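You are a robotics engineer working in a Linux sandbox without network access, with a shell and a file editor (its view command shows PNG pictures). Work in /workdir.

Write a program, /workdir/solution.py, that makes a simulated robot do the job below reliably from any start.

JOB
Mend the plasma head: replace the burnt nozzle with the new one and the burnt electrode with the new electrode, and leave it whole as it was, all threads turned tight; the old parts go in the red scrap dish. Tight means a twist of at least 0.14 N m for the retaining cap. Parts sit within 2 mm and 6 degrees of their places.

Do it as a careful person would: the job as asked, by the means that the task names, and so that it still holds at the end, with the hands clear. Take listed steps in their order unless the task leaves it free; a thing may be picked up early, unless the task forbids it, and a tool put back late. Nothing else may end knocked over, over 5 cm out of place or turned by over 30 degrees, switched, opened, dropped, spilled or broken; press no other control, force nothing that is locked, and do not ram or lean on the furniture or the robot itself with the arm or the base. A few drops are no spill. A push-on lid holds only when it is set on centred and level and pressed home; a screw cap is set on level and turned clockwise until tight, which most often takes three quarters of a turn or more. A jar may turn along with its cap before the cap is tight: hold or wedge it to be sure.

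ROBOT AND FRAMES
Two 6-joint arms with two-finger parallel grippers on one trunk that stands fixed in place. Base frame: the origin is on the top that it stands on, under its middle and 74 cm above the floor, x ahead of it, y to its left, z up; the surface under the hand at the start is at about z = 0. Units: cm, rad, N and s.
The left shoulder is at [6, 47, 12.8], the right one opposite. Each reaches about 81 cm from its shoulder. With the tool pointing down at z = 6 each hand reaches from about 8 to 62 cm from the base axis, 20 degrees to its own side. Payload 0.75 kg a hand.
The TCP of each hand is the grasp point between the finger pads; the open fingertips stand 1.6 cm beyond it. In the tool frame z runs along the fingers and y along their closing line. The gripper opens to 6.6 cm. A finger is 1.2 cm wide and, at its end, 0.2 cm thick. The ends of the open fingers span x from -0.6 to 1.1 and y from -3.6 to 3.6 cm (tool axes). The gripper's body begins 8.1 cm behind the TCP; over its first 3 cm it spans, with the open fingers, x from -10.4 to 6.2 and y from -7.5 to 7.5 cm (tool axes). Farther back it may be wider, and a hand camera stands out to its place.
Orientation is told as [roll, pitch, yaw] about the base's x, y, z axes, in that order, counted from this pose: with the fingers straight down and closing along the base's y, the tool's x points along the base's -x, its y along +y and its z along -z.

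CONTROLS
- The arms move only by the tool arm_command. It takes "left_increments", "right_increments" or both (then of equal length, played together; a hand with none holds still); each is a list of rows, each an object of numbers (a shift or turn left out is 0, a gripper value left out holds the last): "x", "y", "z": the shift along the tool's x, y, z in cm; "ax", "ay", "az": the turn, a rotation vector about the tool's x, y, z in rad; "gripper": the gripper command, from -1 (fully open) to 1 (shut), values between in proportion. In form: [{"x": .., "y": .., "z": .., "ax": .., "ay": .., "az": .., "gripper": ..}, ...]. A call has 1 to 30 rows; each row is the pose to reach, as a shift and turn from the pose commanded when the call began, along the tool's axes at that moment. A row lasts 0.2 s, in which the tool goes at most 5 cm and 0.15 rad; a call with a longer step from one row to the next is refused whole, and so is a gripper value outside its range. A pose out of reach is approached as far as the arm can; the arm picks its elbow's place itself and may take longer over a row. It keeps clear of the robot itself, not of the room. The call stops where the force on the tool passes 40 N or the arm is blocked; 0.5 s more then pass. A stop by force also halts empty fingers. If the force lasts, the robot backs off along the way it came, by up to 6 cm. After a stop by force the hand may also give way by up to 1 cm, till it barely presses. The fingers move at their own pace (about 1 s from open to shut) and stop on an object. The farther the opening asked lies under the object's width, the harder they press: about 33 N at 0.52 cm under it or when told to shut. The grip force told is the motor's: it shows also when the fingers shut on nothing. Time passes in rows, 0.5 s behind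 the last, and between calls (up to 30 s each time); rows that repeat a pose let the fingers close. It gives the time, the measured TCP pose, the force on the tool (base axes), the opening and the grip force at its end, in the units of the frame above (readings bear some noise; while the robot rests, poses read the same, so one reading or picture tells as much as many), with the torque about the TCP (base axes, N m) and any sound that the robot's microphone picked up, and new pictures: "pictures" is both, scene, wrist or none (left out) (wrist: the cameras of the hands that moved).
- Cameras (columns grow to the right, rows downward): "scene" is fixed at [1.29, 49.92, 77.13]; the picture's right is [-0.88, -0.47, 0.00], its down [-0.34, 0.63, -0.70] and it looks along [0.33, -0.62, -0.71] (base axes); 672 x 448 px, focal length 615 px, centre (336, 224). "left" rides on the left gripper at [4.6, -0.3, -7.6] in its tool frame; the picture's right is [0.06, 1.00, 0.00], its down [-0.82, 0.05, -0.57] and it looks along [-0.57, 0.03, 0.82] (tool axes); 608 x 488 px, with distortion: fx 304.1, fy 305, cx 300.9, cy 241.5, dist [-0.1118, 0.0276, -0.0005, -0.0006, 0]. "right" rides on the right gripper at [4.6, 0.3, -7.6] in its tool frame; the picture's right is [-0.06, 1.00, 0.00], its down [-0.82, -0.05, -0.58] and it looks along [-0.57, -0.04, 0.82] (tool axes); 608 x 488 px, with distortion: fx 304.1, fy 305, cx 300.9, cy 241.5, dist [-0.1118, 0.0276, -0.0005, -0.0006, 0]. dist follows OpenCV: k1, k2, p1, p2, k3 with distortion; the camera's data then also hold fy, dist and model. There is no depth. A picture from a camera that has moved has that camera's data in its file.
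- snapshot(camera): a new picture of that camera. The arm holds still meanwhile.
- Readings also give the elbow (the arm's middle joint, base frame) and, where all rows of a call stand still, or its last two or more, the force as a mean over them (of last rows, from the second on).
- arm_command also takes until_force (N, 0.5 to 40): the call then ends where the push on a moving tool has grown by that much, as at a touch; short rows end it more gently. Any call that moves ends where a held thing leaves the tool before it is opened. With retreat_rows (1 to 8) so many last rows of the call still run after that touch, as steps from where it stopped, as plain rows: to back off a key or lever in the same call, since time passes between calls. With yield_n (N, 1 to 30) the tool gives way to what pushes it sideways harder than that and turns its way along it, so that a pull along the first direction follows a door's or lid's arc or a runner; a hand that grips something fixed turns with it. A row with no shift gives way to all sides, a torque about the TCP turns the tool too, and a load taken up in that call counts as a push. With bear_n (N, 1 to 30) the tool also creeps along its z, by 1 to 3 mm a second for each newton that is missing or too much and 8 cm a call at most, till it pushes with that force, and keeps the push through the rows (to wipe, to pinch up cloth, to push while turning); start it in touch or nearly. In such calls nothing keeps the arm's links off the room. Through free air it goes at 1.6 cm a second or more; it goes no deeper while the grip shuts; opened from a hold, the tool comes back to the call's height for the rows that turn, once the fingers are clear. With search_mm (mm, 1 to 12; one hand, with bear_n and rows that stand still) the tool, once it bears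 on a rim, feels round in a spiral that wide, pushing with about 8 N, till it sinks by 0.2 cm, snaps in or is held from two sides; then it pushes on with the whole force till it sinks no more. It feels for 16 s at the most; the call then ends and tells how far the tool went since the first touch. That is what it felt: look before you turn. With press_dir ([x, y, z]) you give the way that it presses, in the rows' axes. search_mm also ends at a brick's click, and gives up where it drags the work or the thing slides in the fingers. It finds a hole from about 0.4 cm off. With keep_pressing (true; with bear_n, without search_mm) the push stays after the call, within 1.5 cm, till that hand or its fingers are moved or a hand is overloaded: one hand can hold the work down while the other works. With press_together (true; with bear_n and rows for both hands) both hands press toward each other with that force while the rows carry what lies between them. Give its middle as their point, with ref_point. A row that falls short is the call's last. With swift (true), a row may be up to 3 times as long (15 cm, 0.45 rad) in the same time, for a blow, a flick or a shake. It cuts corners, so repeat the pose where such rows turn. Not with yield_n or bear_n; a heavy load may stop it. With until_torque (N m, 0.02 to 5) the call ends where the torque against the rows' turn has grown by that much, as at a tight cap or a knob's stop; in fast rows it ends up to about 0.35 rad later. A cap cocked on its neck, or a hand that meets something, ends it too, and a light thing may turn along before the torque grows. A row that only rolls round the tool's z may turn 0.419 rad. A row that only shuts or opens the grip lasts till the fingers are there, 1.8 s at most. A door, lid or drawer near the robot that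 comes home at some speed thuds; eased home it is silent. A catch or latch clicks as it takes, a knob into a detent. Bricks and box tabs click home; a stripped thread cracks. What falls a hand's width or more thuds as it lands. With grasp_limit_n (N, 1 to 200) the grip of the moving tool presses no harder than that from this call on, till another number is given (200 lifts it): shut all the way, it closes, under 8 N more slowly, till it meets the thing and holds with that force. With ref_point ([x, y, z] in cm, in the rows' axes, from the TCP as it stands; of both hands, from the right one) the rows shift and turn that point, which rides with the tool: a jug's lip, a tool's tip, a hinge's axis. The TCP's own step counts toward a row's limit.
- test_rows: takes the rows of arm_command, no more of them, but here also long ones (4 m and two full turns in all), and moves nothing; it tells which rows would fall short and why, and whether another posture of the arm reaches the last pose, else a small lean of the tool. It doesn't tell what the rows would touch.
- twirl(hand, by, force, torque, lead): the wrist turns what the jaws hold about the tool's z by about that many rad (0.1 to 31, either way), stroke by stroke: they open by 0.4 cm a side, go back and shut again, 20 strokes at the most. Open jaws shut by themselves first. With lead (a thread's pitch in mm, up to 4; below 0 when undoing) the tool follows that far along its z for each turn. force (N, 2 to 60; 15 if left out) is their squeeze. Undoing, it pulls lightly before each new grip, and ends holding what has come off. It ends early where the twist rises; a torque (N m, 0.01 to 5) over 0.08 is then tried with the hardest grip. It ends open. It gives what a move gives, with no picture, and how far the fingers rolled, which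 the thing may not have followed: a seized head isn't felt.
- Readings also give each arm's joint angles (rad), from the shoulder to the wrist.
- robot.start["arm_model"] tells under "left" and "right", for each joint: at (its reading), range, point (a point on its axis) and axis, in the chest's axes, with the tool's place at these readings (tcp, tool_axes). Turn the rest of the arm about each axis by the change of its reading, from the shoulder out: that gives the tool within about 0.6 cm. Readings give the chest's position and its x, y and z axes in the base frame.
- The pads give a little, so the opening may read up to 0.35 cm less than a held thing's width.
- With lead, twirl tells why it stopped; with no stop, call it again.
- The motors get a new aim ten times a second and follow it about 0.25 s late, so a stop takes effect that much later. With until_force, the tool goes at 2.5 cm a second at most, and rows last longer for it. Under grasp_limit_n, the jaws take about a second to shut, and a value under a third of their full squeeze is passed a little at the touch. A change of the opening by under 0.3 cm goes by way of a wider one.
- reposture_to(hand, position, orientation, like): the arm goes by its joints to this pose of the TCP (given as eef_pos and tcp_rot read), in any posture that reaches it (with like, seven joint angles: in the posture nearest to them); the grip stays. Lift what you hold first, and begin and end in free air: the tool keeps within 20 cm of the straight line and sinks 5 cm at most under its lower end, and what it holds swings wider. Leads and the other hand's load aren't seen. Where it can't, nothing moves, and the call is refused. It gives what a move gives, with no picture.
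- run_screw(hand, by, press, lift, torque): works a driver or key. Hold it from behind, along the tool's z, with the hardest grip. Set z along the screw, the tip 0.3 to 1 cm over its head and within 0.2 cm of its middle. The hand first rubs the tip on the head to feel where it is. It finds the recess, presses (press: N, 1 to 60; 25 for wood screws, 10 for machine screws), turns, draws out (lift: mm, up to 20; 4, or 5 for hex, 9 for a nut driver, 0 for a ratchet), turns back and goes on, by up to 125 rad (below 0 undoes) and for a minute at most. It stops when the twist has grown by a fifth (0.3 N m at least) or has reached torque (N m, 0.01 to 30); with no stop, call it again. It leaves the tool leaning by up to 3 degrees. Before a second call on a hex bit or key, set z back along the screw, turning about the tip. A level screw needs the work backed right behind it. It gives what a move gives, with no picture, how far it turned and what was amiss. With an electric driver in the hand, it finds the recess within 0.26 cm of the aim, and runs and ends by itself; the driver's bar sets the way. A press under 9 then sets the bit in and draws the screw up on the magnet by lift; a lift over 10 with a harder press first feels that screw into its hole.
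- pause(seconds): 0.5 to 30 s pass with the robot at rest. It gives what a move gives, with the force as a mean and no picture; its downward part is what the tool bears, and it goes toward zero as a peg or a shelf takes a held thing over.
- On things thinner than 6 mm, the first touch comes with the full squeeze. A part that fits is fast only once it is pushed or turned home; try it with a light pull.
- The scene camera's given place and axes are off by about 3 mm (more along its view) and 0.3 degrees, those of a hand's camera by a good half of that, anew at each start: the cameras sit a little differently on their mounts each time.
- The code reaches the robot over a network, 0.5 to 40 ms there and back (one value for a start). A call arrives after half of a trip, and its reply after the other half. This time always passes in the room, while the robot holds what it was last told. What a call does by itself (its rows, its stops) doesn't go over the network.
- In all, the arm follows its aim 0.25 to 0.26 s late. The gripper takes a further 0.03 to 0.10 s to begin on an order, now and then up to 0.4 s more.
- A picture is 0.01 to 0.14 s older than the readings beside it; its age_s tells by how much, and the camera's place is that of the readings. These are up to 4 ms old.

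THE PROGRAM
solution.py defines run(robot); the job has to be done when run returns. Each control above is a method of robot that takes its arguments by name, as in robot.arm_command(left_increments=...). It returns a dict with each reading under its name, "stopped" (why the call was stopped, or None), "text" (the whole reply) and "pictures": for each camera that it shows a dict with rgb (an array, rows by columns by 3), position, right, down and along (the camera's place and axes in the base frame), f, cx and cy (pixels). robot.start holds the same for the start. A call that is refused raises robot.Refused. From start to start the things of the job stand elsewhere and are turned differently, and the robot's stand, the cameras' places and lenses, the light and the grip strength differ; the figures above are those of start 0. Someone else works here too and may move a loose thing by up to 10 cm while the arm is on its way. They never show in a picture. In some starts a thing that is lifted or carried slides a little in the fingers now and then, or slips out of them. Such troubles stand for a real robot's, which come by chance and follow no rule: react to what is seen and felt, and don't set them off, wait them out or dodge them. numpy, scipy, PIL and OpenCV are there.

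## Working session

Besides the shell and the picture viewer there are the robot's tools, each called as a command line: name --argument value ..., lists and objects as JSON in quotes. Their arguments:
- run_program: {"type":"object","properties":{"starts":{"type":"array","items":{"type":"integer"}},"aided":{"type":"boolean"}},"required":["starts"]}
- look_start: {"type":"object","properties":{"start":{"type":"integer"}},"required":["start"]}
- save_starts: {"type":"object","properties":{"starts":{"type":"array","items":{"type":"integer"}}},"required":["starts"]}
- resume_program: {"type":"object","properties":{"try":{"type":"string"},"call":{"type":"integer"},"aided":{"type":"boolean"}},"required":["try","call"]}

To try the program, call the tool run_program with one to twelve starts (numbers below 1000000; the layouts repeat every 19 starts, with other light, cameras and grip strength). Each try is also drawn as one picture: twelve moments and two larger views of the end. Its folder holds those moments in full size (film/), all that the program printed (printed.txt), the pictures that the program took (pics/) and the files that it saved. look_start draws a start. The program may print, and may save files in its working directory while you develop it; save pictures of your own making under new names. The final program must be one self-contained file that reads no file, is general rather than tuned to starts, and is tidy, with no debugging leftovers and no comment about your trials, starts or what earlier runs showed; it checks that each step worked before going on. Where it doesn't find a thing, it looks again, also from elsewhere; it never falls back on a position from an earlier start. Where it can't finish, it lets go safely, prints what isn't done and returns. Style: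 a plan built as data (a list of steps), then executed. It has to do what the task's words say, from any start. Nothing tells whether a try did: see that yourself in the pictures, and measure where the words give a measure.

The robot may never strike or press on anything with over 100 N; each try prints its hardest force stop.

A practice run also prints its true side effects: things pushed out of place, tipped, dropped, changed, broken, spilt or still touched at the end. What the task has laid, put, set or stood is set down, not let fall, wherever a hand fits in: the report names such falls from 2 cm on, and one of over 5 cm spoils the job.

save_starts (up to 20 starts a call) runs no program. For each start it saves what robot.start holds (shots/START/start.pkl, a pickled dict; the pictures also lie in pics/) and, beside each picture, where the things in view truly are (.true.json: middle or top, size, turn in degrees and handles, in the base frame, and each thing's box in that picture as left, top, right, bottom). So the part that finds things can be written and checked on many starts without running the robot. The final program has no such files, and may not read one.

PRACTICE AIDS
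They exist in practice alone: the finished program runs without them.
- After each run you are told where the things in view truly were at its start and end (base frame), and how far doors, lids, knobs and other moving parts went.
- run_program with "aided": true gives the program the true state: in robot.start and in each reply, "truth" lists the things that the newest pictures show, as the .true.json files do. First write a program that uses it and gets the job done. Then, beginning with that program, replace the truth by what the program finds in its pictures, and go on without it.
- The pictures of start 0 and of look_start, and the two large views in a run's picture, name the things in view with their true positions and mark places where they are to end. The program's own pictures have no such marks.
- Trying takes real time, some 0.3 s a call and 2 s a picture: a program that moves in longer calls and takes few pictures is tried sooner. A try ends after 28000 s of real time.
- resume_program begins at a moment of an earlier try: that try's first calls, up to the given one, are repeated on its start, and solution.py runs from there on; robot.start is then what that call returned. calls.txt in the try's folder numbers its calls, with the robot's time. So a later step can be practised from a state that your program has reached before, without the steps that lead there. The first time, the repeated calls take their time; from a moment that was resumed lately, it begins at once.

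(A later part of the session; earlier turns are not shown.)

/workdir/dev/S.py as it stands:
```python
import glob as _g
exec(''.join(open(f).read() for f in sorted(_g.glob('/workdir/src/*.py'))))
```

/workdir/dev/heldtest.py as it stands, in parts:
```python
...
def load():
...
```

run_program --starts '[3001,3002,3003,3004,3005,3006,3007,3008,3009,3010,3011,3012]' --aided false

```text
start 3001: the program ran to its end; ended at 355 s after 252 calls; force stops 0; side effects: none; picture: runs/037_start3001/film.png
truly, at the start (base frame, cm): plasma head middle [21.9, 7.1, 5.6], turned -74.0 degrees; new electrode middle [32.1, -13.0, 2.8], turned 67.0 degrees; new nozzle middle [27.4, -27.7, 2.0], turned 169.0 degrees; retaining cap middle [21.9, 7.1, 12.3], turned -74.0 degrees; burnt nozzle middle [21.9, 7.1, 13.9], turned -74.0 degrees; red scrap dish top [27.3, 30.0, 0.4], turned -81.0 degrees; red scrap dish middle [27.3, 30.0, 1.4], turned -81.0 degrees; green spares tray middle [26.9, -17.2, 1.2], turned -86.0 degrees; head leaflet middle [61.0, 18.7, 13.3], turned -87.0 degrees; insulating bush middle [22.0, 49.0, 1.3], turned -94.0 degrees
truly, at the end (base frame, cm): plasma head middle [21.9, 7.1, 5.6], turned -74.0 degrees; new nozzle middle [21.9, 7.1, 13.9], turned -160.0 degrees; retaining cap middle [21.9, 7.1, 12.3], turned -16.0 degrees; burnt nozzle middle [29.5, 28.4, 2.4], turned -47.0 degrees; burnt electrode middle [26.0, 31.0, 2.7], turned -45.0 degrees; red scrap dish top [27.3, 30.0, 0.4], turned -81.0 degrees; insulating bush middle [22.0, 49.0, 1.3], turned -94.0 degrees; red scrap dish middle [27.3, 30.0, 1.4], turned -81.0 degrees; green spares tray middle [26.9, -17.2, 1.2], turned -86.0 degrees; head leaflet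 middle [61.0, 18.7, 13.3], turned -87.0 degrees
The head is mended.

start 3002: the program ran to its end; ended at 419 s after 299 calls; force stops 0; side effects: none; picture: runs/037_start3002/film.png
truly, at the start (base frame, cm): plasma head middle [30.6, -2.8, 5.6], turned -59.0 degrees; new electrode middle [34.3, -27.9, 2.8], turned -148.0 degrees; new nozzle middle [20.1, -20.7, 2.0], turned 42.0 degrees; retaining cap middle [30.6, -2.8, 12.3], turned -59.0 degrees; burnt nozzle middle [30.6, -2.8, 13.9], turned -59.0 degrees; red scrap dish top [30.1, 19.6, 0.4], turned -83.0 degrees; head leaflet middle [51.6, 8.1, 13.3], turned -92.0 degrees; red scrap dish middle [30.1, 19.6, 1.4], turned -83.0 degrees; green spares tray middle [36.2, -28.0, 1.2], turned -94.0 degrees; die spring middle [12.0, 3.0, 1.1], turned -85.0 degrees; die spring middle [10.0, -31.0, 1.1], turned -99.0 degrees; insulating bush middle [22.0, 39.0, 1.3], turned -94.0 degrees
truly, at the end (base frame, cm): plasma head middle [30.5, -2.8, 5.6], turned -58.0 degrees; swirl ring middle [30.6, -2.8, 11.4], turned -57.0 degrees; new electrode middle [30.5, -2.8, 12.3], turned -123.0 degrees; new nozzle middle [30.6, -2.8, 13.9], turned 43.0 degrees; retaining cap middle [30.5, -2.8, 12.3], turned 6.0 degrees; burnt nozzle middle [31.7, 17.4, 2.4], turned -34.0 degrees; burnt electrode middle [29.1, 20.8, 2.7], turned -46.0 degrees; red scrap dish top [30.1, 19.6, 0.4], turned -83.0 degrees; insulating bush middle [22.0, 39.0, 1.3], turned -94.0 degrees; green spares tray middle [36.2, -28.0, 1.2], turned -94.0 degrees; die spring middle [10.0, -31.0, 1.1], turned -99.0 degrees; red scrap dish middle [30.1, 19.6, 1.4], turned -83.0 degrees
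Trying to put the burnt nozzle in the dish: the burnt nozzle has slipped out of the fingers.
Trying to put the new electrode in: the new electrode is not where it was.
The head is mended.

start 3003: the program ran to its end; ended at 372 s after 267 calls; force stops 0; side effects: none; picture: runs/037_start3003/film.png
truly, at the start (base frame, cm): plasma head middle [36.8, 7.8, 5.6], turned -86.0 degrees; new electrode middle [21.7, -26.0, 2.3], turned 176.0 degrees; new nozzle middle [15.5, -23.2, 2.0], turned -142.0 degrees; retaining cap middle [36.8, 7.8, 12.3], turned -86.0 degrees; burnt nozzle middle [36.8, 7.8, 13.9], turned -86.0 degrees; red scrap dish top [28.5, 27.7, 0.4], turned -63.0 degrees; green spares tray middle [33.9, -13.4, 1.2], turned -91.0 degrees; red scrap dish middle [28.5, 27.7, 1.4], turned -63.0 degrees; die spring middle [12.0, 13.0, 1.1], turned -85.0 degrees; head leaflet middle [59.4, 10.9, 13.3], turned -86.0 degrees; die spring middle [10.0, -21.0, 1.1], turned -99.0 degrees; insulating bush middle [22.0, 49.0, 1.3], turned -94.0 degrees
truly, at the end (base frame, cm): plasma head middle [36.8, 8.1, 5.6], turned -85.0 degrees; new nozzle middle [36.8, 8.0, 13.9], turned -107.0 degrees; retaining cap middle [36.8, 8.1, 12.3], turned -86.0 degrees; burnt nozzle middle [30.6, 25.9, 2.4], turned -97.0 degrees; burnt electrode middle [27.6, 28.6, 2.7], turned -75.0 degrees; red scrap dish top [28.5, 27.7, 0.4], turned -63.0 degrees; insulating bush middle [22.0, 49.0, 1.3], turned -94.0 degrees; red scrap dish middle [28.5, 27.7, 1.4], turned -63.0 degrees; die spring middle [10.0, -21.0, 1.1], turned -99.0 degrees; green spares tray middle [33.9, -13.4, 1.2], turned -91.0 degrees
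The head is mended.

start 3004: the program ran to its end; ended at 348 s after 245 calls; force stops 0; side effects: none; picture: runs/037_start3004/film.png
truly, at the start (base frame, cm): plasma head middle [25.9, 4.6, 5.6], turned -94.0 degrees; new electrode middle [10.7, -10.7, 2.3], turned 169.0 degrees; new nozzle middle [31.3, -21.0, 2.5], turned -85.0 degrees; retaining cap middle [25.9, 4.6, 12.3], turned -94.0 degrees; burnt nozzle middle [25.9, 4.6, 13.9], turned -94.0 degrees; red scrap dish top [25.6, 29.4, 0.4], turned -80.0 degrees; green spares tray middle [33.2, -15.3, 1.2], turned -95.0 degrees; red scrap dish middle [25.6, 29.4, 1.4], turned -80.0 degrees; head leaflet middle [56.5, 16.8, 13.3], turned -96.0 degrees; die spring middle [10.0, -21.0, 1.1], turned -99.0 degrees; insulating bush middle [22.0, 49.0, 1.3], turned -94.0 degrees
truly, at the end (base frame, cm): plasma head middle [25.9, 4.6, 5.6], turned -94.0 degrees; new nozzle middle [25.9, 4.6, 13.9], turned -63.0 degrees; retaining cap middle [25.9, 4.6, 12.3], turned -91.0 degrees; burnt nozzle middle [27.8, 27.3, 2.4], turned -65.0 degrees; burnt electrode middle [24.6, 30.2, 2.7], turned -70.0 degrees; red scrap dish top [25.6, 29.4, 0.4], turned -80.0 degrees; insulating bush middle [22.0, 49.0, 1.3], turned -94.0 degrees; red scrap dish middle [25.6, 29.4, 1.4], turned -80.0 degrees; green spares tray middle [33.2, -15.3, 1.2], turned -95.0 degrees; head leaflet middle [56.5, 16.8, 13.3], turned -96.0 degrees; die spring middle [10.0, -21.0, 1.1], turned -99.0 degrees
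The head is mended.

start 3005: the program ran to its end; ended at 779 s after 444 calls; force stops 0; side effects: none; picture: runs/037_start3005/film.png
truly, at the start (base frame, cm): plasma head middle [35.9, 8.3, 5.6], turned -121.0 degrees; new electrode middle [13.8, -22.7, 2.3], turned -17.0 degrees; new nozzle middle [14.0, 8.3, 2.0], turned 67.0 degrees; retaining cap middle [35.9, 8.3, 12.3], turned -121.0 degrees; burnt nozzle middle [35.9, 8.3, 13.9], turned -121.0 degrees; red scrap dish top [36.5, 30.3, 0.4], turned -86.0 degrees; green spares tray middle [38.2, -16.1, 1.2], turned -109.0 degrees; red scrap dish middle [36.5, 30.3, 1.4], turned -86.0 degrees; die spring middle [12.0, 13.0, 1.1], turned -85.0 degrees; head leaflet middle [61.0, 7.0, 13.3], turned -90.0 degrees; die spring middle [10.0, -21.0, 1.1], turned -99.0 degrees; insulating bush middle [22.0, 49.0, 1.3], turned -94.0 degrees
truly, at the end (base frame, cm): plasma head middle [35.9, 8.3, 5.6], turned -121.0 degrees; swirl ring middle [35.7, 8.4, 11.6], turned -125.0 degrees; new electrode middle [35.6, 8.4, 12.4], turned 32.0 degrees; new nozzle middle [14.0, 8.3, 2.0], turned 67.0 degrees; retaining cap middle [25.0, -2.2, 2.2], turned -81.0 degrees; burnt nozzle middle [39.0, 28.9, 2.4], turned -102.0 degrees; burnt electrode middle [35.0, 31.1, 2.7], turned -100.0 degrees; red scrap dish top [36.5, 30.3, 0.4], turned -86.0 degrees; red scrap dish middle [36.5, 30.3, 1.4], turned -86.0 degrees; green spares tray middle [38.2, -16.1, 1.2], turned -109.0 degrees; die spring middle [10.0, -21.0, 1.1], turned -99.0 degrees
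Trying to put the new electrode in: the new electrode is not where it was.
Trying to put the new electrode in: the new electrode is nowhere to be seen.
Trying to put the new electrode in: the new electrode is nowhere to be seen.
Trying to put the new electrode in: the new electrode is nowhere to be seen.
Trying to put the new electrode in: the new electrode is nowhere to be seen.
Trying to put the new electrode in: the new electrode is nowhere to be seen.
Trying to put the new electrode in: the new electrode is nowhere to be seen.
Trying to put the new electrode in: the new electrode is nowhere to be seen.
Trying to put the new electrode in: the new electrode is nowhere to be seen.
Not done: put the new electrode in; put the new nozzle on; put the cap on; screw the cap tight; take the hands away.

start 3006: the program ran to its end; ended at 358 s after 244 calls; force stops 0; side effects: none; picture: runs/037_start3006/film.png
truly, at the start (base frame, cm): plasma head middle [33.8, 10.4, 5.6], turned -103.0 degrees; new electrode middle [38.4, -20.7, 2.8], turned 72.0 degrees; new nozzle middle [9.0, -8.3, 2.0], turned -101.0 degrees; retaining cap middle [33.8, 10.4, 12.3], turned -103.0 degrees; burnt nozzle middle [33.8, 10.4, 13.9], turned -103.0 degrees; red scrap dish top [31.6, 27.5, 0.4], turned -99.0 degrees; green spares tray middle [34.0, -16.2, 1.2], turned -120.0 degrees; red scrap dish middle [31.6, 27.5, 1.4], turned -99.0 degrees; die spring middle [12.0, 13.0, 1.1], turned -85.0 degrees; head leaflet middle [60.7, 10.7, 13.3], turned -91.0 degrees; die spring middle [10.0, -21.0, 1.1], turned -99.0 degrees; insulating bush middle [22.0, 49.0, 1.3], turned -94.0 degrees
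truly, at the end (base frame, cm): plasma head middle [33.8, 10.4, 5.6], turned -103.0 degrees; new nozzle middle [33.8, 10.4, 13.9], turned -161.0 degrees; retaining cap middle [33.8, 10.4, 12.3], turned -102.0 degrees; burnt nozzle middle [33.8, 25.8, 2.4], turned -62.0 degrees; burnt electrode middle [30.4, 28.5, 2.7], turned -88.0 degrees; red scrap dish top [31.6, 27.5, 0.4], turned -99.0 degrees; insulating bush middle [22.0, 49.0, 1.3], turned -94.0 degrees; red scrap dish middle [31.6, 27.5, 1.4], turned -99.0 degrees; green spares tray middle [34.0, -16.2, 1.2], turned -120.0 degrees; die spring middle [10.0, -21.0, 1.1], turned -99.0 degrees
The head is mended.

start 3007: the program ran to its end; ended at 453 s after 309 calls; force stops 0; side effects: none; picture: runs/037_start3007/film.png
truly, at the start (base frame, cm): plasma head middle [35.6, -0.6, 5.6], turned -62.0 degrees; new electrode middle [20.1, -10.4, 2.3], turned -133.0 degrees; new nozzle middle [29.6, -22.8, 2.5], turned -17.0 degrees; retaining cap middle [35.6, -0.6, 12.3], turned -62.0 degrees; burnt nozzle middle [35.6, -0.6, 13.9], turned -62.0 degrees; red scrap dish top [25.2, 19.2, 0.4], turned -81.0 degrees; red scrap dish middle [25.2, 19.2, 1.4], turned -81.0 degrees; green spares tray middle [25.8, -26.5, 1.2], turned -61.0 degrees; die spring middle [12.0, 3.0, 1.1], turned -85.0 degrees; head leaflet middle [59.0, -0.5, 13.3], turned -89.0 degrees; insulating bush middle [22.0, 39.0, 1.3], turned -94.0 degrees; die spring middle [10.0, -31.0, 1.1], turned -99.0 degrees
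truly, at the end (base frame, cm): plasma head middle [35.6, -0.6, 5.6], turned -62.0 degrees; swirl ring middle [35.6, -0.7, 11.4], turned -63.0 degrees; new nozzle middle [35.6, -0.7, 13.9], turned -9.0 degrees; retaining cap middle [35.6, -0.6, 12.3], turned -13.0 degrees; burnt nozzle middle [27.0, 17.1, 2.4], turned -58.0 degrees; burnt electrode middle [24.6, 20.5, 2.7], turned -57.0 degrees; red scrap dish top [25.2, 19.2, 0.4], turned -81.0 degrees; insulating bush middle [22.0, 39.0, 1.3], turned -94.0 degrees; green spares tray middle [25.8, -26.5, 1.2], turned -61.0 degrees; die spring middle [10.0, -31.0, 1.1], turned -99.0 degrees; red scrap dish middle [25.2, 19.2, 1.4], turned -81.0 degrees
Trying to put the cap on: the retaining cap has slipped out of the fingers.
The head is mended.

start 3008: the program ran to its end; ended at 389 s after 283 calls; force stops 0; side effects: none; picture: runs/037_start3008/film.png
truly, at the start (base frame, cm): plasma head middle [40.6, 11.0, 5.6], turned -79.0 degrees; new electrode middle [20.1, -8.0, 2.3], turned -51.0 degrees; new nozzle middle [31.0, -29.9, 2.0], turned -94.0 degrees; retaining cap middle [40.6, 11.0, 12.3], turned -79.0 degrees; burnt nozzle middle [40.6, 11.0, 13.9], turned -79.0 degrees; red scrap dish top [24.3, 13.4, 0.4], turned -4.0 degrees; green spares tray middle [34.4, -13.0, 1.2], turned -81.0 degrees; red scrap dish middle [24.3, 13.4, 1.4], turned -4.0 degrees; die spring middle [12.0, 13.0, 1.1], turned -85.0 degrees; head leaflet middle [59.6, 4.7, 13.3], turned -88.0 degrees; die spring middle [10.0, -21.0, 1.1], turned -99.0 degrees
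truly, at the end (base frame, cm): plasma head middle [40.6, 11.0, 5.6], turned -79.0 degrees; new nozzle middle [40.6, 11.0, 13.9], turned -11.0 degrees; retaining cap middle [40.6, 11.0, 12.3], turned -31.0 degrees; burnt nozzle middle [25.6, 11.0, 2.4], turned -94.0 degrees; burnt electrode middle [23.7, 14.7, 2.7], turned -94.0 degrees; red scrap dish top [24.3, 13.4, 0.4], turned -4.0 degrees; die spring middle [10.0, -21.0, 1.1], turned -99.0 degrees; green spares tray middle [34.4, -13.0, 1.2], turned -81.0 degrees; red scrap dish middle [24.3, 13.4, 1.4], turned -4.0 degrees
Trying to put the new nozzle on: the plasma head is not where it was.
The head is mended.

start 3009: the program ran to its end; ended at 356 s after 255 calls; force stops 0; side effects: none; picture: runs/037_start3009/film.png
truly, at the start (base frame, cm): plasma head middle [35.4, 7.9, 5.6], turned -146.0 degrees; new electrode middle [37.8, -17.2, 2.8], turned 6.0 degrees; new nozzle middle [28.1, -18.5, 2.5], turned -138.0 degrees; retaining cap middle [35.4, 7.9, 12.3], turned -146.0 degrees; burnt nozzle middle [35.4, 7.9, 13.9], turned -146.0 degrees; red scrap dish top [24.0, 27.0, 0.4], turned -95.0 degrees; red scrap dish middle [24.0, 27.0, 1.4], turned -95.0 degrees; green spares tray middle [34.9, -14.4, 1.2], turned -122.0 degrees; die spring middle [12.0, 13.0, 1.1], turned -85.0 degrees; head leaflet middle [59.6, 14.5, 13.3], turned -89.0 degrees; die spring middle [10.0, -21.0, 1.1], turned -99.0 degrees; insulating bush middle [22.0, 49.0, 1.3], turned -94.0 degrees
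truly, at the end (base frame, cm): plasma head middle [35.4, 7.9, 5.6], turned -145.0 degrees; new nozzle middle [35.5, 7.9, 13.9], turned -87.0 degrees; retaining cap middle [35.4, 7.9, 12.3], turned -87.0 degrees; burnt nozzle middle [26.0, 25.0, 2.4], turned -141.0 degrees; burnt electrode middle [23.1, 28.0, 2.7], turned -139.0 degrees; red scrap dish top [24.0, 27.0, 0.4], turned -95.0 degrees; insulating bush middle [22.0, 49.0, 1.3], turned -94.0 degrees; red scrap dish middle [24.0, 27.0, 1.4], turned -95.0 degrees; green spares tray middle [34.9, -14.4, 1.2], turned -122.0 degrees; die spring middle [10.0, -21.0, 1.1], turned -99.0 degrees; head leaflet middle [59.6, 14.5, 13.3], turned -89.0 degrees; die spring middle [12.0, 13.0, 1.1], turned -85.0 degrees
The head is mended.

start 3010: the program ran to its end; ended at 382 s after 272 calls; force stops 0; side effects: none; picture: runs/037_start3010/film.png
truly, at the start (base frame, cm): plasma head middle [37.9, -2.5, 5.6], turned -96.0 degrees; new electrode middle [26.6, -17.8, 2.8], turned 123.0 degrees; new nozzle middle [25.7, -31.2, 2.5], turned -88.0 degrees; retaining cap middle [37.9, -2.5, 12.3], turned -96.0 degrees; burnt nozzle middle [37.9, -2.5, 13.9], turned -96.0 degrees; red scrap dish top [28.7, 21.2, 0.4], turned -99.0 degrees; green spares tray middle [24.2, -26.4, 1.2], turned -61.0 degrees; red scrap dish middle [28.7, 21.2, 1.4], turned -99.0 degrees; head leaflet middle [60.1, -5.4, 13.3], turned -85.0 degrees; insulating bush middle [22.0, 39.0, 1.3], turned -94.0 degrees
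truly, at the end (base frame, cm): plasma head middle [37.9, -2.6, 5.6], turned -96.0 degrees; swirl ring middle [37.9, -2.6, 11.4], turned -98.0 degrees; retaining cap middle [37.9, -2.6, 12.3], turned -38.0 degrees; burnt nozzle middle [30.7, 18.7, 2.4], turned -90.0 degrees; burnt electrode middle [27.8, 22.3, 2.7], turned -88.0 degrees; red scrap dish top [28.7, 21.2, 0.4], turned -99.0 degrees; insulating bush middle [22.0, 39.0, 1.3], turned -94.0 degrees; green spares tray middle [24.2, -26.4, 1.2], turned -61.0 degrees; red scrap dish middle [28.7, 21.2, 1.4], turned -99.0 degrees
Trying to unscrew the cap: the head has been moved.
The head is mended.

start 3011: the program ran to its end; ended at 332 s after 235 calls; force stops 0; side effects: none; picture: runs/037_start3011/film.png
truly, at the start (base frame, cm): plasma head middle [24.2, -1.7, 5.6], turned -73.0 degrees; new electrode middle [27.0, -28.4, 2.8], turned -28.0 degrees; new nozzle middle [37.6, -23.3, 2.5], turned -71.0 degrees; retaining cap middle [24.2, -1.7, 12.3], turned -73.0 degrees; burnt nozzle middle [24.2, -1.7, 13.9], turned -73.0 degrees; red scrap dish top [33.8, 21.3, 0.4], turned -116.0 degrees; green spares tray middle [34.1, -27.8, 1.2], turned -115.0 degrees; die spring middle [12.0, 3.0, 1.1], turned -85.0 degrees; red scrap dish middle [33.8, 21.3, 1.4], turned -116.0 degrees; head leaflet middle [59.0, -2.6, 13.3], turned -93.0 degrees; insulating bush middle [22.0, 39.0, 1.3], turned -94.0 degrees
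truly, at the end (base frame, cm): plasma head middle [24.2, -1.7, 5.6], turned -73.0 degrees; new nozzle middle [24.1, -1.8, 13.9], turned -40.0 degrees; retaining cap middle [24.2, -1.7, 12.3], turned -14.0 degrees; burnt nozzle middle [36.0, 19.3, 2.4], turned -49.0 degrees; burnt electrode middle [32.8, 22.2, 2.7], turned -49.0 degrees; red scrap dish top [33.8, 21.3, 0.4], turned -116.0 degrees; insulating bush middle [22.0, 39.0, 1.3], turned -94.0 degrees; green spares tray middle [34.1, -27.8, 1.2], turned -115.0 degrees; red scrap dish middle [33.8, 21.3, 1.4], turned -116.0 degrees
The head is mended.

start 3012: the program ran to its end; ended at 241 s after 135 calls; force stops 0; side effects: none; picture: runs/037_start3012/film.png
truly, at the start (base frame, cm): plasma head middle [31.9, -0.8, 5.6], turned -90.0 degrees; new electrode middle [35.6, -22.8, 2.8], turned 7.0 degrees; new nozzle middle [32.5, -17.1, 2.5], turned 121.0 degrees; retaining cap middle [31.9, -0.8, 12.3], turned -90.0 degrees; burnt nozzle middle [31.9, -0.8, 13.9], turned -90.0 degrees; red scrap dish top [25.4, 21.2, 0.4], turned -74.0 degrees; green spares tray middle [31.8, -23.8, 1.2], turned -80.0 degrees; red scrap dish middle [25.4, 21.2, 1.4], turned -74.0 degrees; head leaflet middle [57.4, -10.4, 13.3], turned -76.0 degrees; die spring middle [12.0, 3.0, 1.1], turned -85.0 degrees; die spring middle [10.0, -31.0, 1.1], turned -99.0 degrees; insulating bush middle [22.0, 39.0, 1.3], turned -94.0 degrees
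truly, at the end (base frame, cm): plasma head middle [31.9, -0.8, 5.6], turned -90.0 degrees; swirl ring middle [31.9, -0.8, 11.4], turned -90.0 degrees; new electrode middle [35.6, -22.8, 2.8], turned 7.0 degrees; new nozzle middle [32.5, -17.1, 2.5], turned 121.0 degrees; retaining cap middle [17.8, 2.5, 2.2], turned -17.0 degrees; burnt nozzle middle [15.2, 16.0, 2.0], turned -39.0 degrees; burnt electrode middle [31.9, -0.8, 12.3], turned -90.0 degrees; red scrap dish top [25.4, 21.2, 0.4], turned -74.0 degrees; insulating bush middle [22.0, 39.0, 1.3], turned -94.0 degrees; green spares tray middle [31.8, -23.8, 1.2], turned -80.0 degrees; red scrap dish middle [25.4, 21.2, 1.4], turned -74.0 degrees; die spring middle [10.0, -31.0, 1.1], turned -99.0 degrees
Trying to put the burnt nozzle in the dish: the scrap dish is not where it was.
Trying to put the burnt nozzle in the dish: the scrap dish is not where it was.
Trying to put the burnt nozzle in the dish: the scrap dish is not where it was.
Trying to put the burnt nozzle in the dish: the scrap dish is not where it was.
Trying to put the burnt nozzle in the dish: the scrap dish is not where it was.
Trying to put the burnt nozzle in the dish: the scrap dish is not where it was.
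Trying to put the burnt nozzle in the dish: the scrap dish is not where it was.
Trying to put the burnt nozzle in the dish: the scrap dish is not where it was.
Trying to put the burnt nozzle in the dish: the scrap dish is not where it was.
Not done: put the burnt nozzle in the dish; put the burnt electrode in the dish; put the new electrode in; put the new nozzle on; put the cap on; screw the cap tight; take the hands away.
```

View /workdir/runs/037_start3005/film.png

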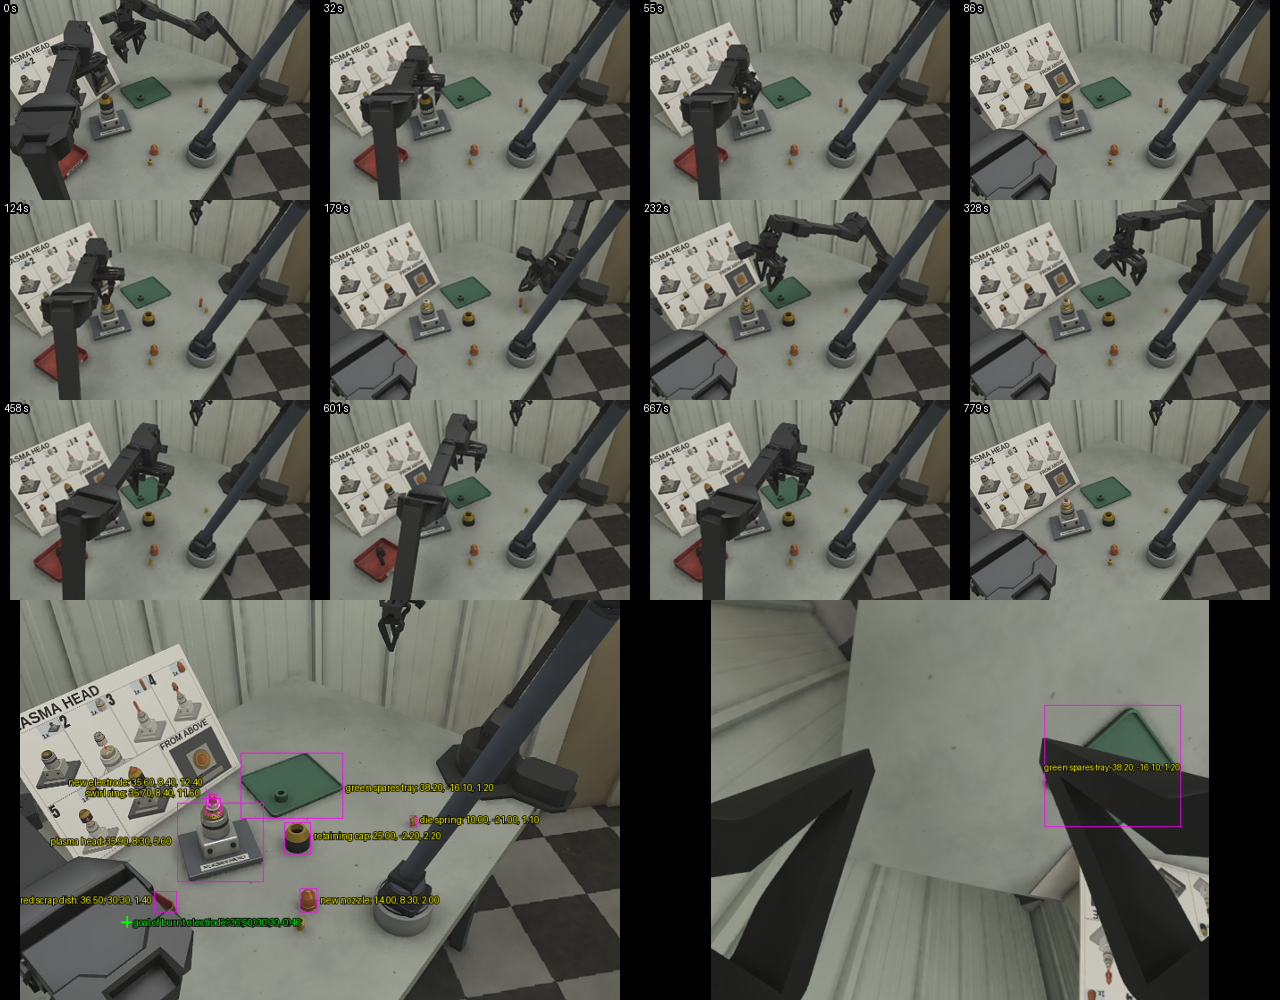

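```bash
cd /workdir && cat dev/L.py | head -80; cat dev/pics.py; ls runs/037_start3005 runs/037_start3005/pics | head -30; cat dev/zoomfit.py
```

```text
import sys, pickle, glob, json, cv2, numpy as np
sys.path.insert(0,'/workdir/dev')
import S
np.set_printoptions(suppress=True,linewidth=250,precision=2)
class Run:
    def __init__(s,name):
        s.name=name; s.start,s.log,s.fits=pickle.load(open(f'/workdir/runs/{name}/log.pkl','rb'))
        s.snaps=[n for n,(nm,k,o) in enumerate(s.log,1) if nm=='snapshot']
        s.files=[f for f in sorted(glob.glob(f'/workdir/runs/{name}/pics/*.png'),key=lambda f:int(f.split('/')[-1].split('_')[0])) if not f.split('/')[-1].startswith('000')]
    def view(s,n,camera=None):
        f=s.files[s.snaps.index(n)]; cam=s.log[n-1][1]['camera']
        p=dict(s.start['pictures'][cam]); p['rgb']=cv2.imread(f)[...,::-1]
        v=S.View(p)
        if camera is not None: v.camera=camera
        return v
    def truth(s,n): return {t['name']:t for t in s.log[n-1][2].get('truth',[]) if 'centre' in t}
# pics.py out run:call run:call ...   (full pictures side by side)
import sys, pickle, glob, cv2, numpy as np
tiles=[]
for a in sys.argv[2:]:
    run,n=a.split(':'); n=int(n)
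    start,log,fits=pickle.load(open(f'runs/{run}/log.pkl','rb'))
    snaps=[i for i,(name,k,o) in enumerate(log,1) if name=='snapshot']
    files=[f for f in sorted(glob.glob(f'runs/{run}/pics/*.png'),key=lambda f:int(f.split('/')[-1].split('_')[0])) if not f.split('/')[-1].startswith('000')]
    im=cv2.imread(files[snaps.index(n)]); t=np.zeros((488,672,3),np.uint8); t[:im.shape[0],:im.shape[1]]=im
    mine=[f for f in fits or [] if f[0]==n and len(f[2])]
    for f in mine[-1:]:
        for p in f[2][::2]: t[int(round(p[1])),int(round(p[0]))]=(0,255,0)
    cv2.putText(t,a,(5,20),0,.6,(0,0,255),2); tiles.append(t)
if len(tiles)%2 and len(tiles)>1: tiles.append(0*tiles[0])
cv2.imwrite(f'view/{sys.argv[1]}.png',np.vstack([np.hstack(tiles[i:i+2]) for i in range(0,len(tiles),2)]))
runs/037_start3005:
calls.txt
film
film.png
pics
printed.txt
solution.py

runs/037_start3005/pics:
000_left.json
000_left.png
000_right.json
000_right.png
000_scene.json
000_scene.png
006_left.json
006_left.png
007_right.json
007_right.png
008_scene.json
008_scene.png
011_right.json
011_right.png
013_right.json
013_right.png
017_left.json
017_left.png
020_left.json
020_left.png
022_left.json
# zoomfit.py RUN:pattern ...  crops around logged fits whose trace line matches; plain and with marks
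import sys; sys.path.insert(0,'/workdir/dev')
from L import *
tiles=[]
for a in sys.argv[1:]:
    run,n=a.split(':'); r=Run(run); n=int(n)
    f=[f for f in r.fits if f[0]==n and len(f[2])][-1]
    im=cv2.imread(r.files[r.snaps.index(n)]); c=f[2].mean(0); half=int(max(np.ptp(f[2],axis=0))*.8+10)
    M=np.array([[160/half,0,160-c[0]*160/half],[0,160/half,160-c[1]*160/half]])
    t=cv2.warpAffine(im,M,(320,320),flags=cv2.INTER_CUBIC); t=np.clip(255*(t/255.)**.6,0,255).astype(np.uint8)
    for p in f[2]@M[:,:2].T+M[:,2]: cv2.circle(t,(int(p[0]),int(p[1])),1,(0,255,0),-1)
    cv2.putText(t,a[4:],(5,15),0,.5,(0,0,255),1); tiles.append(t)
while len(tiles)%4 and len(tiles)>4: tiles.append(0*tiles[0])
cv2.imwrite('/workdir/view/a.png',np.vstack([np.hstack(tiles[i:i+4]) for i in range(0,len(tiles),4)]))
```

```bash
cd /workdir && cat src/d_vision.py src/e_finding.py
```

```text
# -------------------------------------------------------------------------------------------- vision

class View:
    """One picture with its camera."""

    def __init__(self, picture):
        rgb = np.asarray(picture["rgb"])[..., :3].astype(np.float32)
        axes = np.array([picture["right"], picture["down"], picture["along"]], float).T
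        self.camera = pose(picture["position"], squared(axes))
        self.focal = np.array([picture["f"], picture.get("fy", picture["f"])], float)
        self.centre = np.array([picture["cx"], picture["cy"]], float)
        self.lens = np.array(picture.get("dist", np.zeros(5)), float)
        self.size = np.array(rgb.shape[1::-1])
        rgb = cv2.GaussianBlur(rgb * (170 / self._grey(rgb)), (0, 0), 0.7)
        glow = rgb.max(axis=2) + 5 * np.maximum(rgb[..., 0] - 1.22 * rgb[..., 1], 0)
        self.colours = np.dstack([rgb, (rgb @ ORANGE_MIXES.T).min(axis=2), glow]).astype(np.float32)
        self.smooth = cv2.GaussianBlur(self.colours, (0, 0), 1.5)
        self.hsv = cv2.cvtColor(rgb / 255, cv2.COLOR_RGB2HSV)

    @staticmethod
    def _grey(rgb):
        pixels = rgb[::4, ::4].reshape(-1, 3) + 1
        top, low = pixels.max(axis=1), pixels.min(axis=1)
        pale = (low > 0.72 * top) & (top < 250) & (top > 0.6 * np.percentile(top, 90))
        return np.median(pixels[pale] if pale.sum() > 50 else pixels, axis=0)

    def project(self, points):
        local = carry(inverse(self.camera), points)
        depth = np.maximum(local[..., 2], 0.5)
        x, y = np.clip(local[..., 0] / depth, -2, 2), np.clip(local[..., 1] / depth, -2, 2)
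        k1, k2, p1, p2, k3 = self.lens
        r2 = x * x + y * y
        radial = 1 + r2 * (k1 + r2 * (k2 + r2 * k3))
        return np.stack([x * radial + 2 * p1 * x * y + p2 * (r2 + 2 * x * x),
                         y * radial + 2 * p2 * x * y + p1 * (r2 + 2 * y * y)], axis=-1) * self.focal + self.centre

    def outline(self, points):
        return cv2.convexHull(self.project(points).astype(np.float32))

    def rays(self, pixels):
        flat = (np.asarray(pixels, float).reshape(-1, 1, 2) - self.centre) / self.focal
        flat = cv2.undistortPoints(flat, np.eye(3), self.lens).reshape(-1, 2)
        return unit(np.c_[flat, np.ones(len(flat))] @ self.camera[:3, :3].T)

    def on_level(self, pixels, height):
        rays, eye = self.rays(pixels), self.camera[:3, 3]
        return eye + rays * ((height - eye[2]) / np.minimum(rays[:, 2], -1e-3))[:, None]

    def scale_at(self, point):
        """Pixels to the cm."""
        return self.focal[0] / max(carry(inverse(self.camera), point)[2], 1.0)

    def shows(self, pixels, margin=3):
        return ((pixels > margin) & (pixels < self.size - 1 - margin)).all(axis=-1)

    def sample(self, pixels, image=None):
        return cv2.remap(self.colours if image is None else image, pixels.astype(np.float32), None,
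                         cv2.INTER_LINEAR, borderMode=cv2.BORDER_REPLICATE)


STEPS_FROM_POINT = np.r_[0.12, 0.25, 0.4, 0.6, np.arange(0.85, 14, 0.4)]
STEPS_FROM_EYE = np.arange(3, 12, 0.5)
Marks = namedtuple("Marks", "pixels normals finish slopes")


class Fit(namedtuple("Fit", "place count total")):
    """A fitted pose, with how many of the marks that should show lie on edges."""

    @property
    def share(self):
        return self.count / max(self.total, 1)

    @property
    def merit(self):
        return self.count - 0.7 * (self.total - self.count)


def hidden(points, eye, obstacles):
    reach = np.linalg.norm(eye - points, axis=1)[:, None]
    steps = np.c_[np.minimum(STEPS_FROM_POINT, reach - 1.0), np.maximum(reach - STEPS_FROM_EYE, 1.0)]
    path = points[:, None] + unit(eye - points)[:, None] * steps[..., None]
    blocked = np.zeros(len(points), bool)
    for shape, place in obstacles:
        blocked |= shape.holds(carry(inverse(place), path)).any(axis=1)
    return blocked


def marks_of(view, shape, place, pivot, obstacles):
    """Where the shape's edges should show, and how they move with a shift and a turn about the pivot."""
    eye = view.camera[:3, 3]
    edges = placed(shape.edges(carry(inverse(place), eye)), place)
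    pixels = view.project(edges.points)
    keep = view.shows(pixels)
    keep[keep] = ~hidden(edges.points[keep], eye, [(shape, place), *obstacles])
    edges, pixels = Edges(*(field[keep] for field in edges)), pixels[keep]
    moves = np.stack([(view.project(edges.points + 1e-3 * axis) - pixels) / 1e-3 for axis in np.eye(3)], axis=2)
    along = unit(np.einsum("nij,nj->ni", moves, edges.along))
    normals = along[:, ::-1] * [-1, 1]
    normals *= np.sign(np.einsum("ni,nij,nj->n", normals, moves, edges.inward))[:, None]
    slopes = np.einsum("ni,nij->nj", normals, moves)
    return Marks(pixels, normals, edges.finish, np.c_[slopes, np.cross(edges.points - pivot, slopes)])


def edge_offsets(view, marks, width):
    """For each mark, the offset along its normal to the likeliest edge, and that edge's weight."""
    steps = np.arange(-np.ceil(2.5 * width) - 2, np.ceil(2.5 * width) + 2.1, 0.5)
    along = marks.normals[:, ::-1] * [-1, 1]
    line = marks.pixels[:, None] + marks.normals[:, None] * steps[:, None]
    colours = sum(view.sample(line + side * along[:, None]) for side in (-1, 0, 1)) / 3
    profile = np.einsum("nsc,nc->ns", colours, marks.finish)
    rise = (profile[:, 3:] - profile[:, :-3]) / 1.5
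    left, middle, right = rise[:, :-2], rise[:, 1:-1], rise[:, 2:]
    where = steps[2:-3] + 0.25 + 0.25 * (left - right) / np.minimum(left - 2 * middle + right, -1e-6)
    strength = np.where((middle >= left) & (middle > right), np.clip((middle - 2) / 10, 0, None), 0)
    score = np.sqrt(strength) * np.exp(-0.5 * np.minimum((where / width) ** 2, 60))
    rows, best = np.arange(len(score)), score.argmax(axis=1)
    weight = np.minimum(strength[rows, best], 1)
    return np.where(weight > 0, where[rows, best], 0), weight


def best_shifts(view, marks, span, count):
    """The shifts in the picture, within the span, that lay most marks on edges, each with its score."""
    smooth = view.smooth
    pick = slice(None, None, max(1, len(marks.pixels) // 150))
    pixels, normals, finish = marks.pixels[pick], marks.normals[pick], marks.finish[pick]
    steps = np.arange(-span, span + 1, 2.0)
    grid = np.stack(np.meshgrid(steps, steps), axis=-1).reshape(-1, 2)
    spots = pixels[:, None] + grid
    rise = view.sample(spots + 1.5 * normals[:, None], smooth) - view.sample(spots - 1.5 * normals[:, None], smooth)
    score = np.tanh(np.einsum("nsc,nc->ns", rise, finish) / 20).clip(-0.2, 1).mean(axis=0)
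    score *= 1 - 0.15 * np.sum(grid ** 2, axis=1) / span ** 2
    table = score.reshape(len(steps), -1).astype(np.float32)
    peaks = np.flatnonzero(table >= cv2.dilate(table, np.ones((5, 5), np.uint8)))
    return [(score[peak], grid[peak]) for peak in peaks[np.argsort(-score[peaks])[:count]]]


def shortlist(view, shape, guesses, obstacles, slack, count):
    """The guesses whose outlines best meet edges once shifted by up to the slack, each with that span in pixels."""
    trials = []
    for guess in guesses:
        marks = marks_of(view, shape, guess, guess[:3, 3], obstacles)
        if len(marks.pixels) > 20:
            span = min(4 + slack * view.scale_at(guess[:3, 3]), 50)
            trials.append((best_shifts(view, marks, span, 1)[0][0], guess, span))
    return [trial[1:] for trial in sorted(trials, key=lambda trial: -trial[0])[:count]]


def refine(shape, start, guess, sights, pivot, information, widths):
    """Pull a shape onto the edges in the pictures, held back towards the guess by the information."""
    place = start
    for width in widths:
        centre = carry(place @ inverse(guess), pivot)
        rows = []
        for view, obstacles in sights:
            marks = marks_of(view, shape, place, centre, obstacles)
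            if len(marks.pixels):
                rows.append((marks.slopes, *edge_offsets(view, marks, width)))
        if not rows:
            return Fit(guess, 0, 0)
        slopes, offsets, weights = (np.concatenate(column) for column in zip(*rows))
        so_far = np.r_[centre - pivot, turn_of(place[:3, :3] @ guess[:3, :3].T)]
        step = np.zeros(6)
        for scale in (1.2 * width, 0.7 * width, 0.5 * width):
            trust = weights / (1 + ((offsets - slopes @ step) / scale) ** 2) ** 2 / (1.5 * width) ** 2
            normal = slopes.T @ (slopes * trust[:, None]) + information
            step = np.linalg.solve(normal, slopes.T @ (trust * offsets) - information @ so_far)
        place = shifted(turned_about(place, step[3:], centre), step[:3])
    agreeing = (np.abs(offsets - slopes @ step) < 1.0) & (weights > 0.15)
    return Fit(place, int(agreeing.sum()), len(agreeing))


def fit(shape, guess, sights, pivot, spread, span=0, frame=np.eye(3)):
    """Fit a shape to pictures, each given with the obstacles that may hide it.  The spread tells how far
    the guess may be off, as three shifts and three turns about the pivot, along the axes of the frame."""
    axes = np.kron(np.eye(2), frame)
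    information = axes @ np.diag(1 / np.square(spread)) @ axes.T
    starts = [guess]
    view, obstacles = sights[0]
    marks = marks_of(view, shape, guess, pivot, obstacles)
    if span and len(marks.pixels) > 10:
        normal = marks.slopes.T @ marks.slopes + 10 * information
        steps = [np.linalg.solve(normal, marks.slopes.T @ (marks.normals @ shift))
                 for _, shift in best_shifts(view, marks, span, 3)]
        starts = [shifted(turned_about(guess, step[3:], pivot), step[:3]) for step in steps]
        starts.insert(1, guess)
    best = None
    for start in starts:
        result = refine(shape, start, guess, sights, pivot, information, (5, 4, 3, 2, 1.4, 1, 1))
        if best is None or result.merit > best.merit:
            best = result
        if best.share > 0.7:
            break
    return best


# ------------------------------------------------------------------------------------------- finding

BENCH_X, BENCH_Y = (0.0, 50.0), (-48.0, 48.0)
LEAST_SHARE, SURE_SHARE = 0.45, 0.7


def on_bench(point):
    return BENCH_X[0] < point[0] < BENCH_X[1] and BENCH_Y[0] < point[1] < BENCH_Y[1]


def convincing(found, least_count=40):
    return found.share > LEAST_SHARE and found.count > least_count


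def blobs(view, tint, neighbours):
    """The middle and the area, in pixels, of each region of that tint, also without what the neighbours make up."""
    hue, saturation, value = np.moveaxis(view.hsv, 2, 0)
    mask = (hue - tint.hues[0]) % 360 < tint.hues[1] - tint.hues[0]
    for channel, (low, high) in ((saturation, tint.saturations), (value, tint.values)):
        mask &= (low < channel) & (channel < high)
    whole = cv2.morphologyEx(mask.astype(np.uint8), cv2.MORPH_CLOSE, np.ones((3, 3), np.uint8))
    rest, found = whole.copy(), {}
    for neighbour in neighbours:
        cv2.fillConvexPoly(rest, view.outline(carry(neighbour.place, neighbour.patch)).round().astype(np.int32), 0)
    for mask in (whole, rest):
        mask = cv2.morphologyEx(mask, cv2.MORPH_OPEN, np.ones((tint.least_width,) * 2, np.uint8))
        _, _, stats, middles = cv2.connectedComponentsWithStats(mask)
        found.update(zip(map(tuple, middles[1:]), stats[1:, cv2.CC_STAT_AREA]))
    return [(middle, area) for middle, area in found.items() if area >= 10]


def guesses(view, thing, obstacles, ground, neighbours):
    """The poses in which the thing would make one of the blobs.  The ground tells the height of what is under it."""
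    for pixel, area in blobs(view, thing.tint, neighbours):
        ray = np.vstack([view.on_level(pixel, height) for height in (3, 9, 12)])
        if isinstance(thing, Part) and hidden(ray, view.camera[:3, 3], obstacles).any():
            continue
        for rest in thing.rests:
            middle = carry(rest, thing.patch.mean(axis=0))
            spot = view.on_level(pixel, middle[2] + ground(view.on_level(pixel, middle[2])[0]))[0]
            if on_bench(spot):
                guess = shifted(rest, spot - middle)
                fill = area / max(cv2.contourArea(view.outline(carry(guess, thing.patch))), 1.0)
                if thing.least_fill < fill < 1.6:
                    yield guess


def search(view, thing, obstacles=(), ground=lambda point: 0.0, neighbours=()):
    """The fits of a thing anywhere in a picture, the best first."""
    spread = [thing.slack, thing.slack, 0.4, 0.02, 0.02, 0.2]
    trials = shortlist(view, thing.shape, guesses(view, thing, obstacles, ground, neighbours), (), thing.slack, 8)
    fits = [fit(thing.shape, guess, [(view, obstacles)], guess[:3, 3], spread, span) for guess, span in trials]
    return sorted(filter(convincing, fits), key=lambda found: -found.merit)


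def room_map(view, points):
    """For a grid of points on the bench, 1 cm apart, how far the nearest thing or hidden place is."""
    pixels = view.project(points)
    _, saturation, value = np.moveaxis(view.sample(pixels, view.hsv), 2, 0)
    plain = view.shows(pixels) & (saturation < 0.14)
    level = np.median(value[plain]) if plain.any() else 1.0
    plain &= (value > 0.62 * level) & (value < 1.25 * level)
    return cv2.distanceTransform(np.pad(plain, 1).astype(np.uint8), cv2.DIST_L2, 5)[1:-1, 1:-1]
```

```bash
cd /workdir && sed -n 1,3p runs/037_start3005/calls.txt; awk 'NR>=120 && NR<=200' runs/037_start3005/calls.txt | cut -c1-150; cat runs/037_start3005/pics/150_*.json 2>/dev/null | head -40; ls runs/037_start3005/pics/*.png | sed 's/.*\///' | tr '\n' ' '
```

```text
1 0.9 s reposture_to
2 3.8 s arm_command
3 4.6 s reposture_to
120 165.0 s arm_command
121 165.0 s snapshot
122 168.9 s arm_command
123 173.1 s arm_command
124 173.1 s snapshot
125 179.4 s arm_command
126 179.4 s snapshot
127 181.2 s arm_command
128 181.2 s snapshot
129 182.4 s arm_command
130 182.4 s snapshot
131 183.2 s arm_command
132 184.8 s arm_command
133 186.3 s arm_command
134 187.7 s arm_command
135 192.3 s arm_command
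136 192.3 s snapshot
137 194.6 s arm_command
138 195.3 s arm_command
139 196.0 s arm_command
140 196.7 s arm_command
141 196.8 s snapshot
142 198.3 s arm_command
143 199.2 s arm_command
144 199.3 s snapshot
145 201.4 s arm_command
146 201.5 s snapshot
147 203.7 s arm_command
148 203.7 s snapshot
149 205.6 s arm_command
150 205.7 s snapshot
151 207.6 s arm_command
152 208.9 s arm_command
153 208.9 s snapshot
154 210.3 s arm_command
155 211.8 s arm_command
156 216.3 s arm_command
157 219.7 s arm_command
158 219.7 s snapshot
159 222.4 s arm_command
160 222.4 s snapshot
161 223.8 s arm_command
162 223.8 s snapshot
163 227.6 s arm_command
164 231.9 s arm_command
165 231.9 s snapshot
166 234.2 s arm_command
167 234.2 s snapshot
168 238.9 s arm_command
169 241.7 s arm_command
170 241.7 s snapshot
171 245.3 s arm_command
172 245.3 s snapshot
173 248.8 s arm_command
174 248.8 s snapshot
175 253.2 s arm_command
176 256.9 s arm_command
177 257.0 s snapshot
178 261.7 s arm_command
179 264.6 s arm_command
180 264.6 s snapshot
181 268.7 s arm_command
182 271.4 s arm_command
183 271.4 s snapshot
184 275.0 s arm_command
185 277.0 s arm_command
186 277.0 s snapshot
187 279.0 s arm_command
188 281.9 s arm_command
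189 281.9 s snapshot
190 284.9 s arm_command
191 284.9 s snapshot
192 286.9 s arm_command
193 290.3 s arm_command
194 290.3 s snapshot
195 293.3 s arm_command
196 293.3 s snapshot
197 294.7 s arm_command
198 294.7 s snapshot
199 298.5 s arm_command
200 302.9 s arm_command
000_left.png 000_right.png 000_scene.png 006_left.png 007_right.png 008_scene.png 011_right.png 013_right.png 017_left.png 020_left.png 022_left.png 024_left.png 028_left.png 038_left.png 049_left.png 057_left.png 066_left.png 069_scene.png 071_left.png 074_left.png 076_left.png 092_left.png 094_left.png 097_left.png 101_left.png 112_left.png 114_left.png 122_left.png 124_left.png 126_left.png 129_left.png 136_left.png 138_left.png 146_left.png 149_right.png 152_right.png 154_right.png 156_right.png 163_right.png 168_right.png 171_right.png 173_right.png 176_right.png 178_right.png 181_right.png 187_left.png 189_left.png 191_left.png 195_right.png 197_right.png 200_left.png 203_left.png 205_left.png 208_right.png 212_left.png 215_right.png 219_left.png 222_right.png 224_right.png 227_left.png 230_left.png 232_left.png 235_right.png 237_right.png 241_left.png 243_left.png 245_left.png 249_right.png 252_left.png 255_right.png 259_left.png 262_right.png 264_right.png 267_left.png 269_left.png 272_left.png 275_right.png 277_right.png 280_left.png 283_left.png 285_left.png 288_right.png 291_left.png 295_right.png 298_left.png 301_right.png 303_right.png 307_left.png 309_left.png 311_left.png 314_right.png 316_right.png 319_left.png 322_left.png 324_left.png 327_right.png 330_left.png 334_right.png 337_left.png 340_right.png 342_right.png 345_left.png 347_left.png 349_left.png 353_right.png 355_right.png 358_left.png 360_left.png 362_left.png 366_right.png 369_left.png 372_right.png 375_left.png 378_right.png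 380_right.png 384_left.png 386_left.png 388_left.png 391_right.png 393_right.png 396_left.png 398_left.png 401_left.png 404_right.png 407_left.png 410_right.png 413_left.png 417_right.png 419_right.png 422_left.png 424_left.png 426_left.png 429_right.png 431_right.png 434_left.png 437_left.png 439_left.png 442_right.png 445_left.png 448_right.png 451_left.png 455_right.png 457_right.png 460_left.png 462_left.png 464_left.png 467_right.png 469_right.png 472_left.png 474_left.png 477_left.png 480_right.png 483_left.png 486_right.png 489_left.png 492_right.png 494_right.png 
```

```bash
cd /workdir && cat > dev/crops.py <<'E'
# crops.py run x y z half name name ... : crops round a base-frame point using each picture's own camera file
import sys, json, cv2, numpy as np
run=sys.argv[1]; P=np.array(list(map(float,sys.argv[2:5]))); half=float(sys.argv[5]); tiles=[]
import glob
for n in sys.argv[6:]:
    f=glob.glob(f'/workdir/runs/{run}/pics/{int(n):03d}_*.png')[0]; c=json.load(open(f[:-3]+'json'))
    R=np.array([c['right'],c['down'],c['along']]); l=R@(P-np.array(c['position'])); x,y=l[:2]/l[2]; r2=x*x+y*y; k=c.get('dist',[0,0])
    fo=c['f']; u=np.array([x,y])*(1+k[0]*r2+k[1]*r2*r2)*fo+[c['cx'],c['cy']]; h=half*fo/l[2]
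    M=np.array([[160/h,0,160-u[0]*160/h],[0,160/h,160-u[1]*160/h]])
    t=cv2.warpAffine(cv2.imread(f),M,(320,320),flags=cv2.INTER_CUBIC); t=np.clip(255*(t/255.)**.7,0,255).astype(np.uint8)
    cv2.putText(t,n,(5,15),0,.5,(0,0,255),1); tiles.append(t)
while len(tiles)%4 and len(tiles)>4: tiles.append(0*tiles[0])
cv2.imwrite('/workdir/view/a.png',np.vstack([np.hstack(tiles[i:i+4]) for i in range(0,len(tiles),4)]))
E
cat runs/037_start3005/pics/163_right.json; python3 dev/crops.py 037_start3005 35.9 8.3 12.5 4.5 94 97 101 122 124 126 129 163 168 171 173 176 178 181 187 189
```

```text
{"position": [30.21, -2.42, 22.78], "right": [-0.8284, 0.5488, 0.1129], "down": [0.2924, 0.2517, 0.9225], "along": [0.4778, 0.7972, -0.3689], "f": 304.1, "cx": 300.9, "cy": 241.5, "fy": 305.0, "dist": [-0.1118, 0.0276, -0.0005, -0.0006, 0], "model": "radial", "age_s": 0.031}
```

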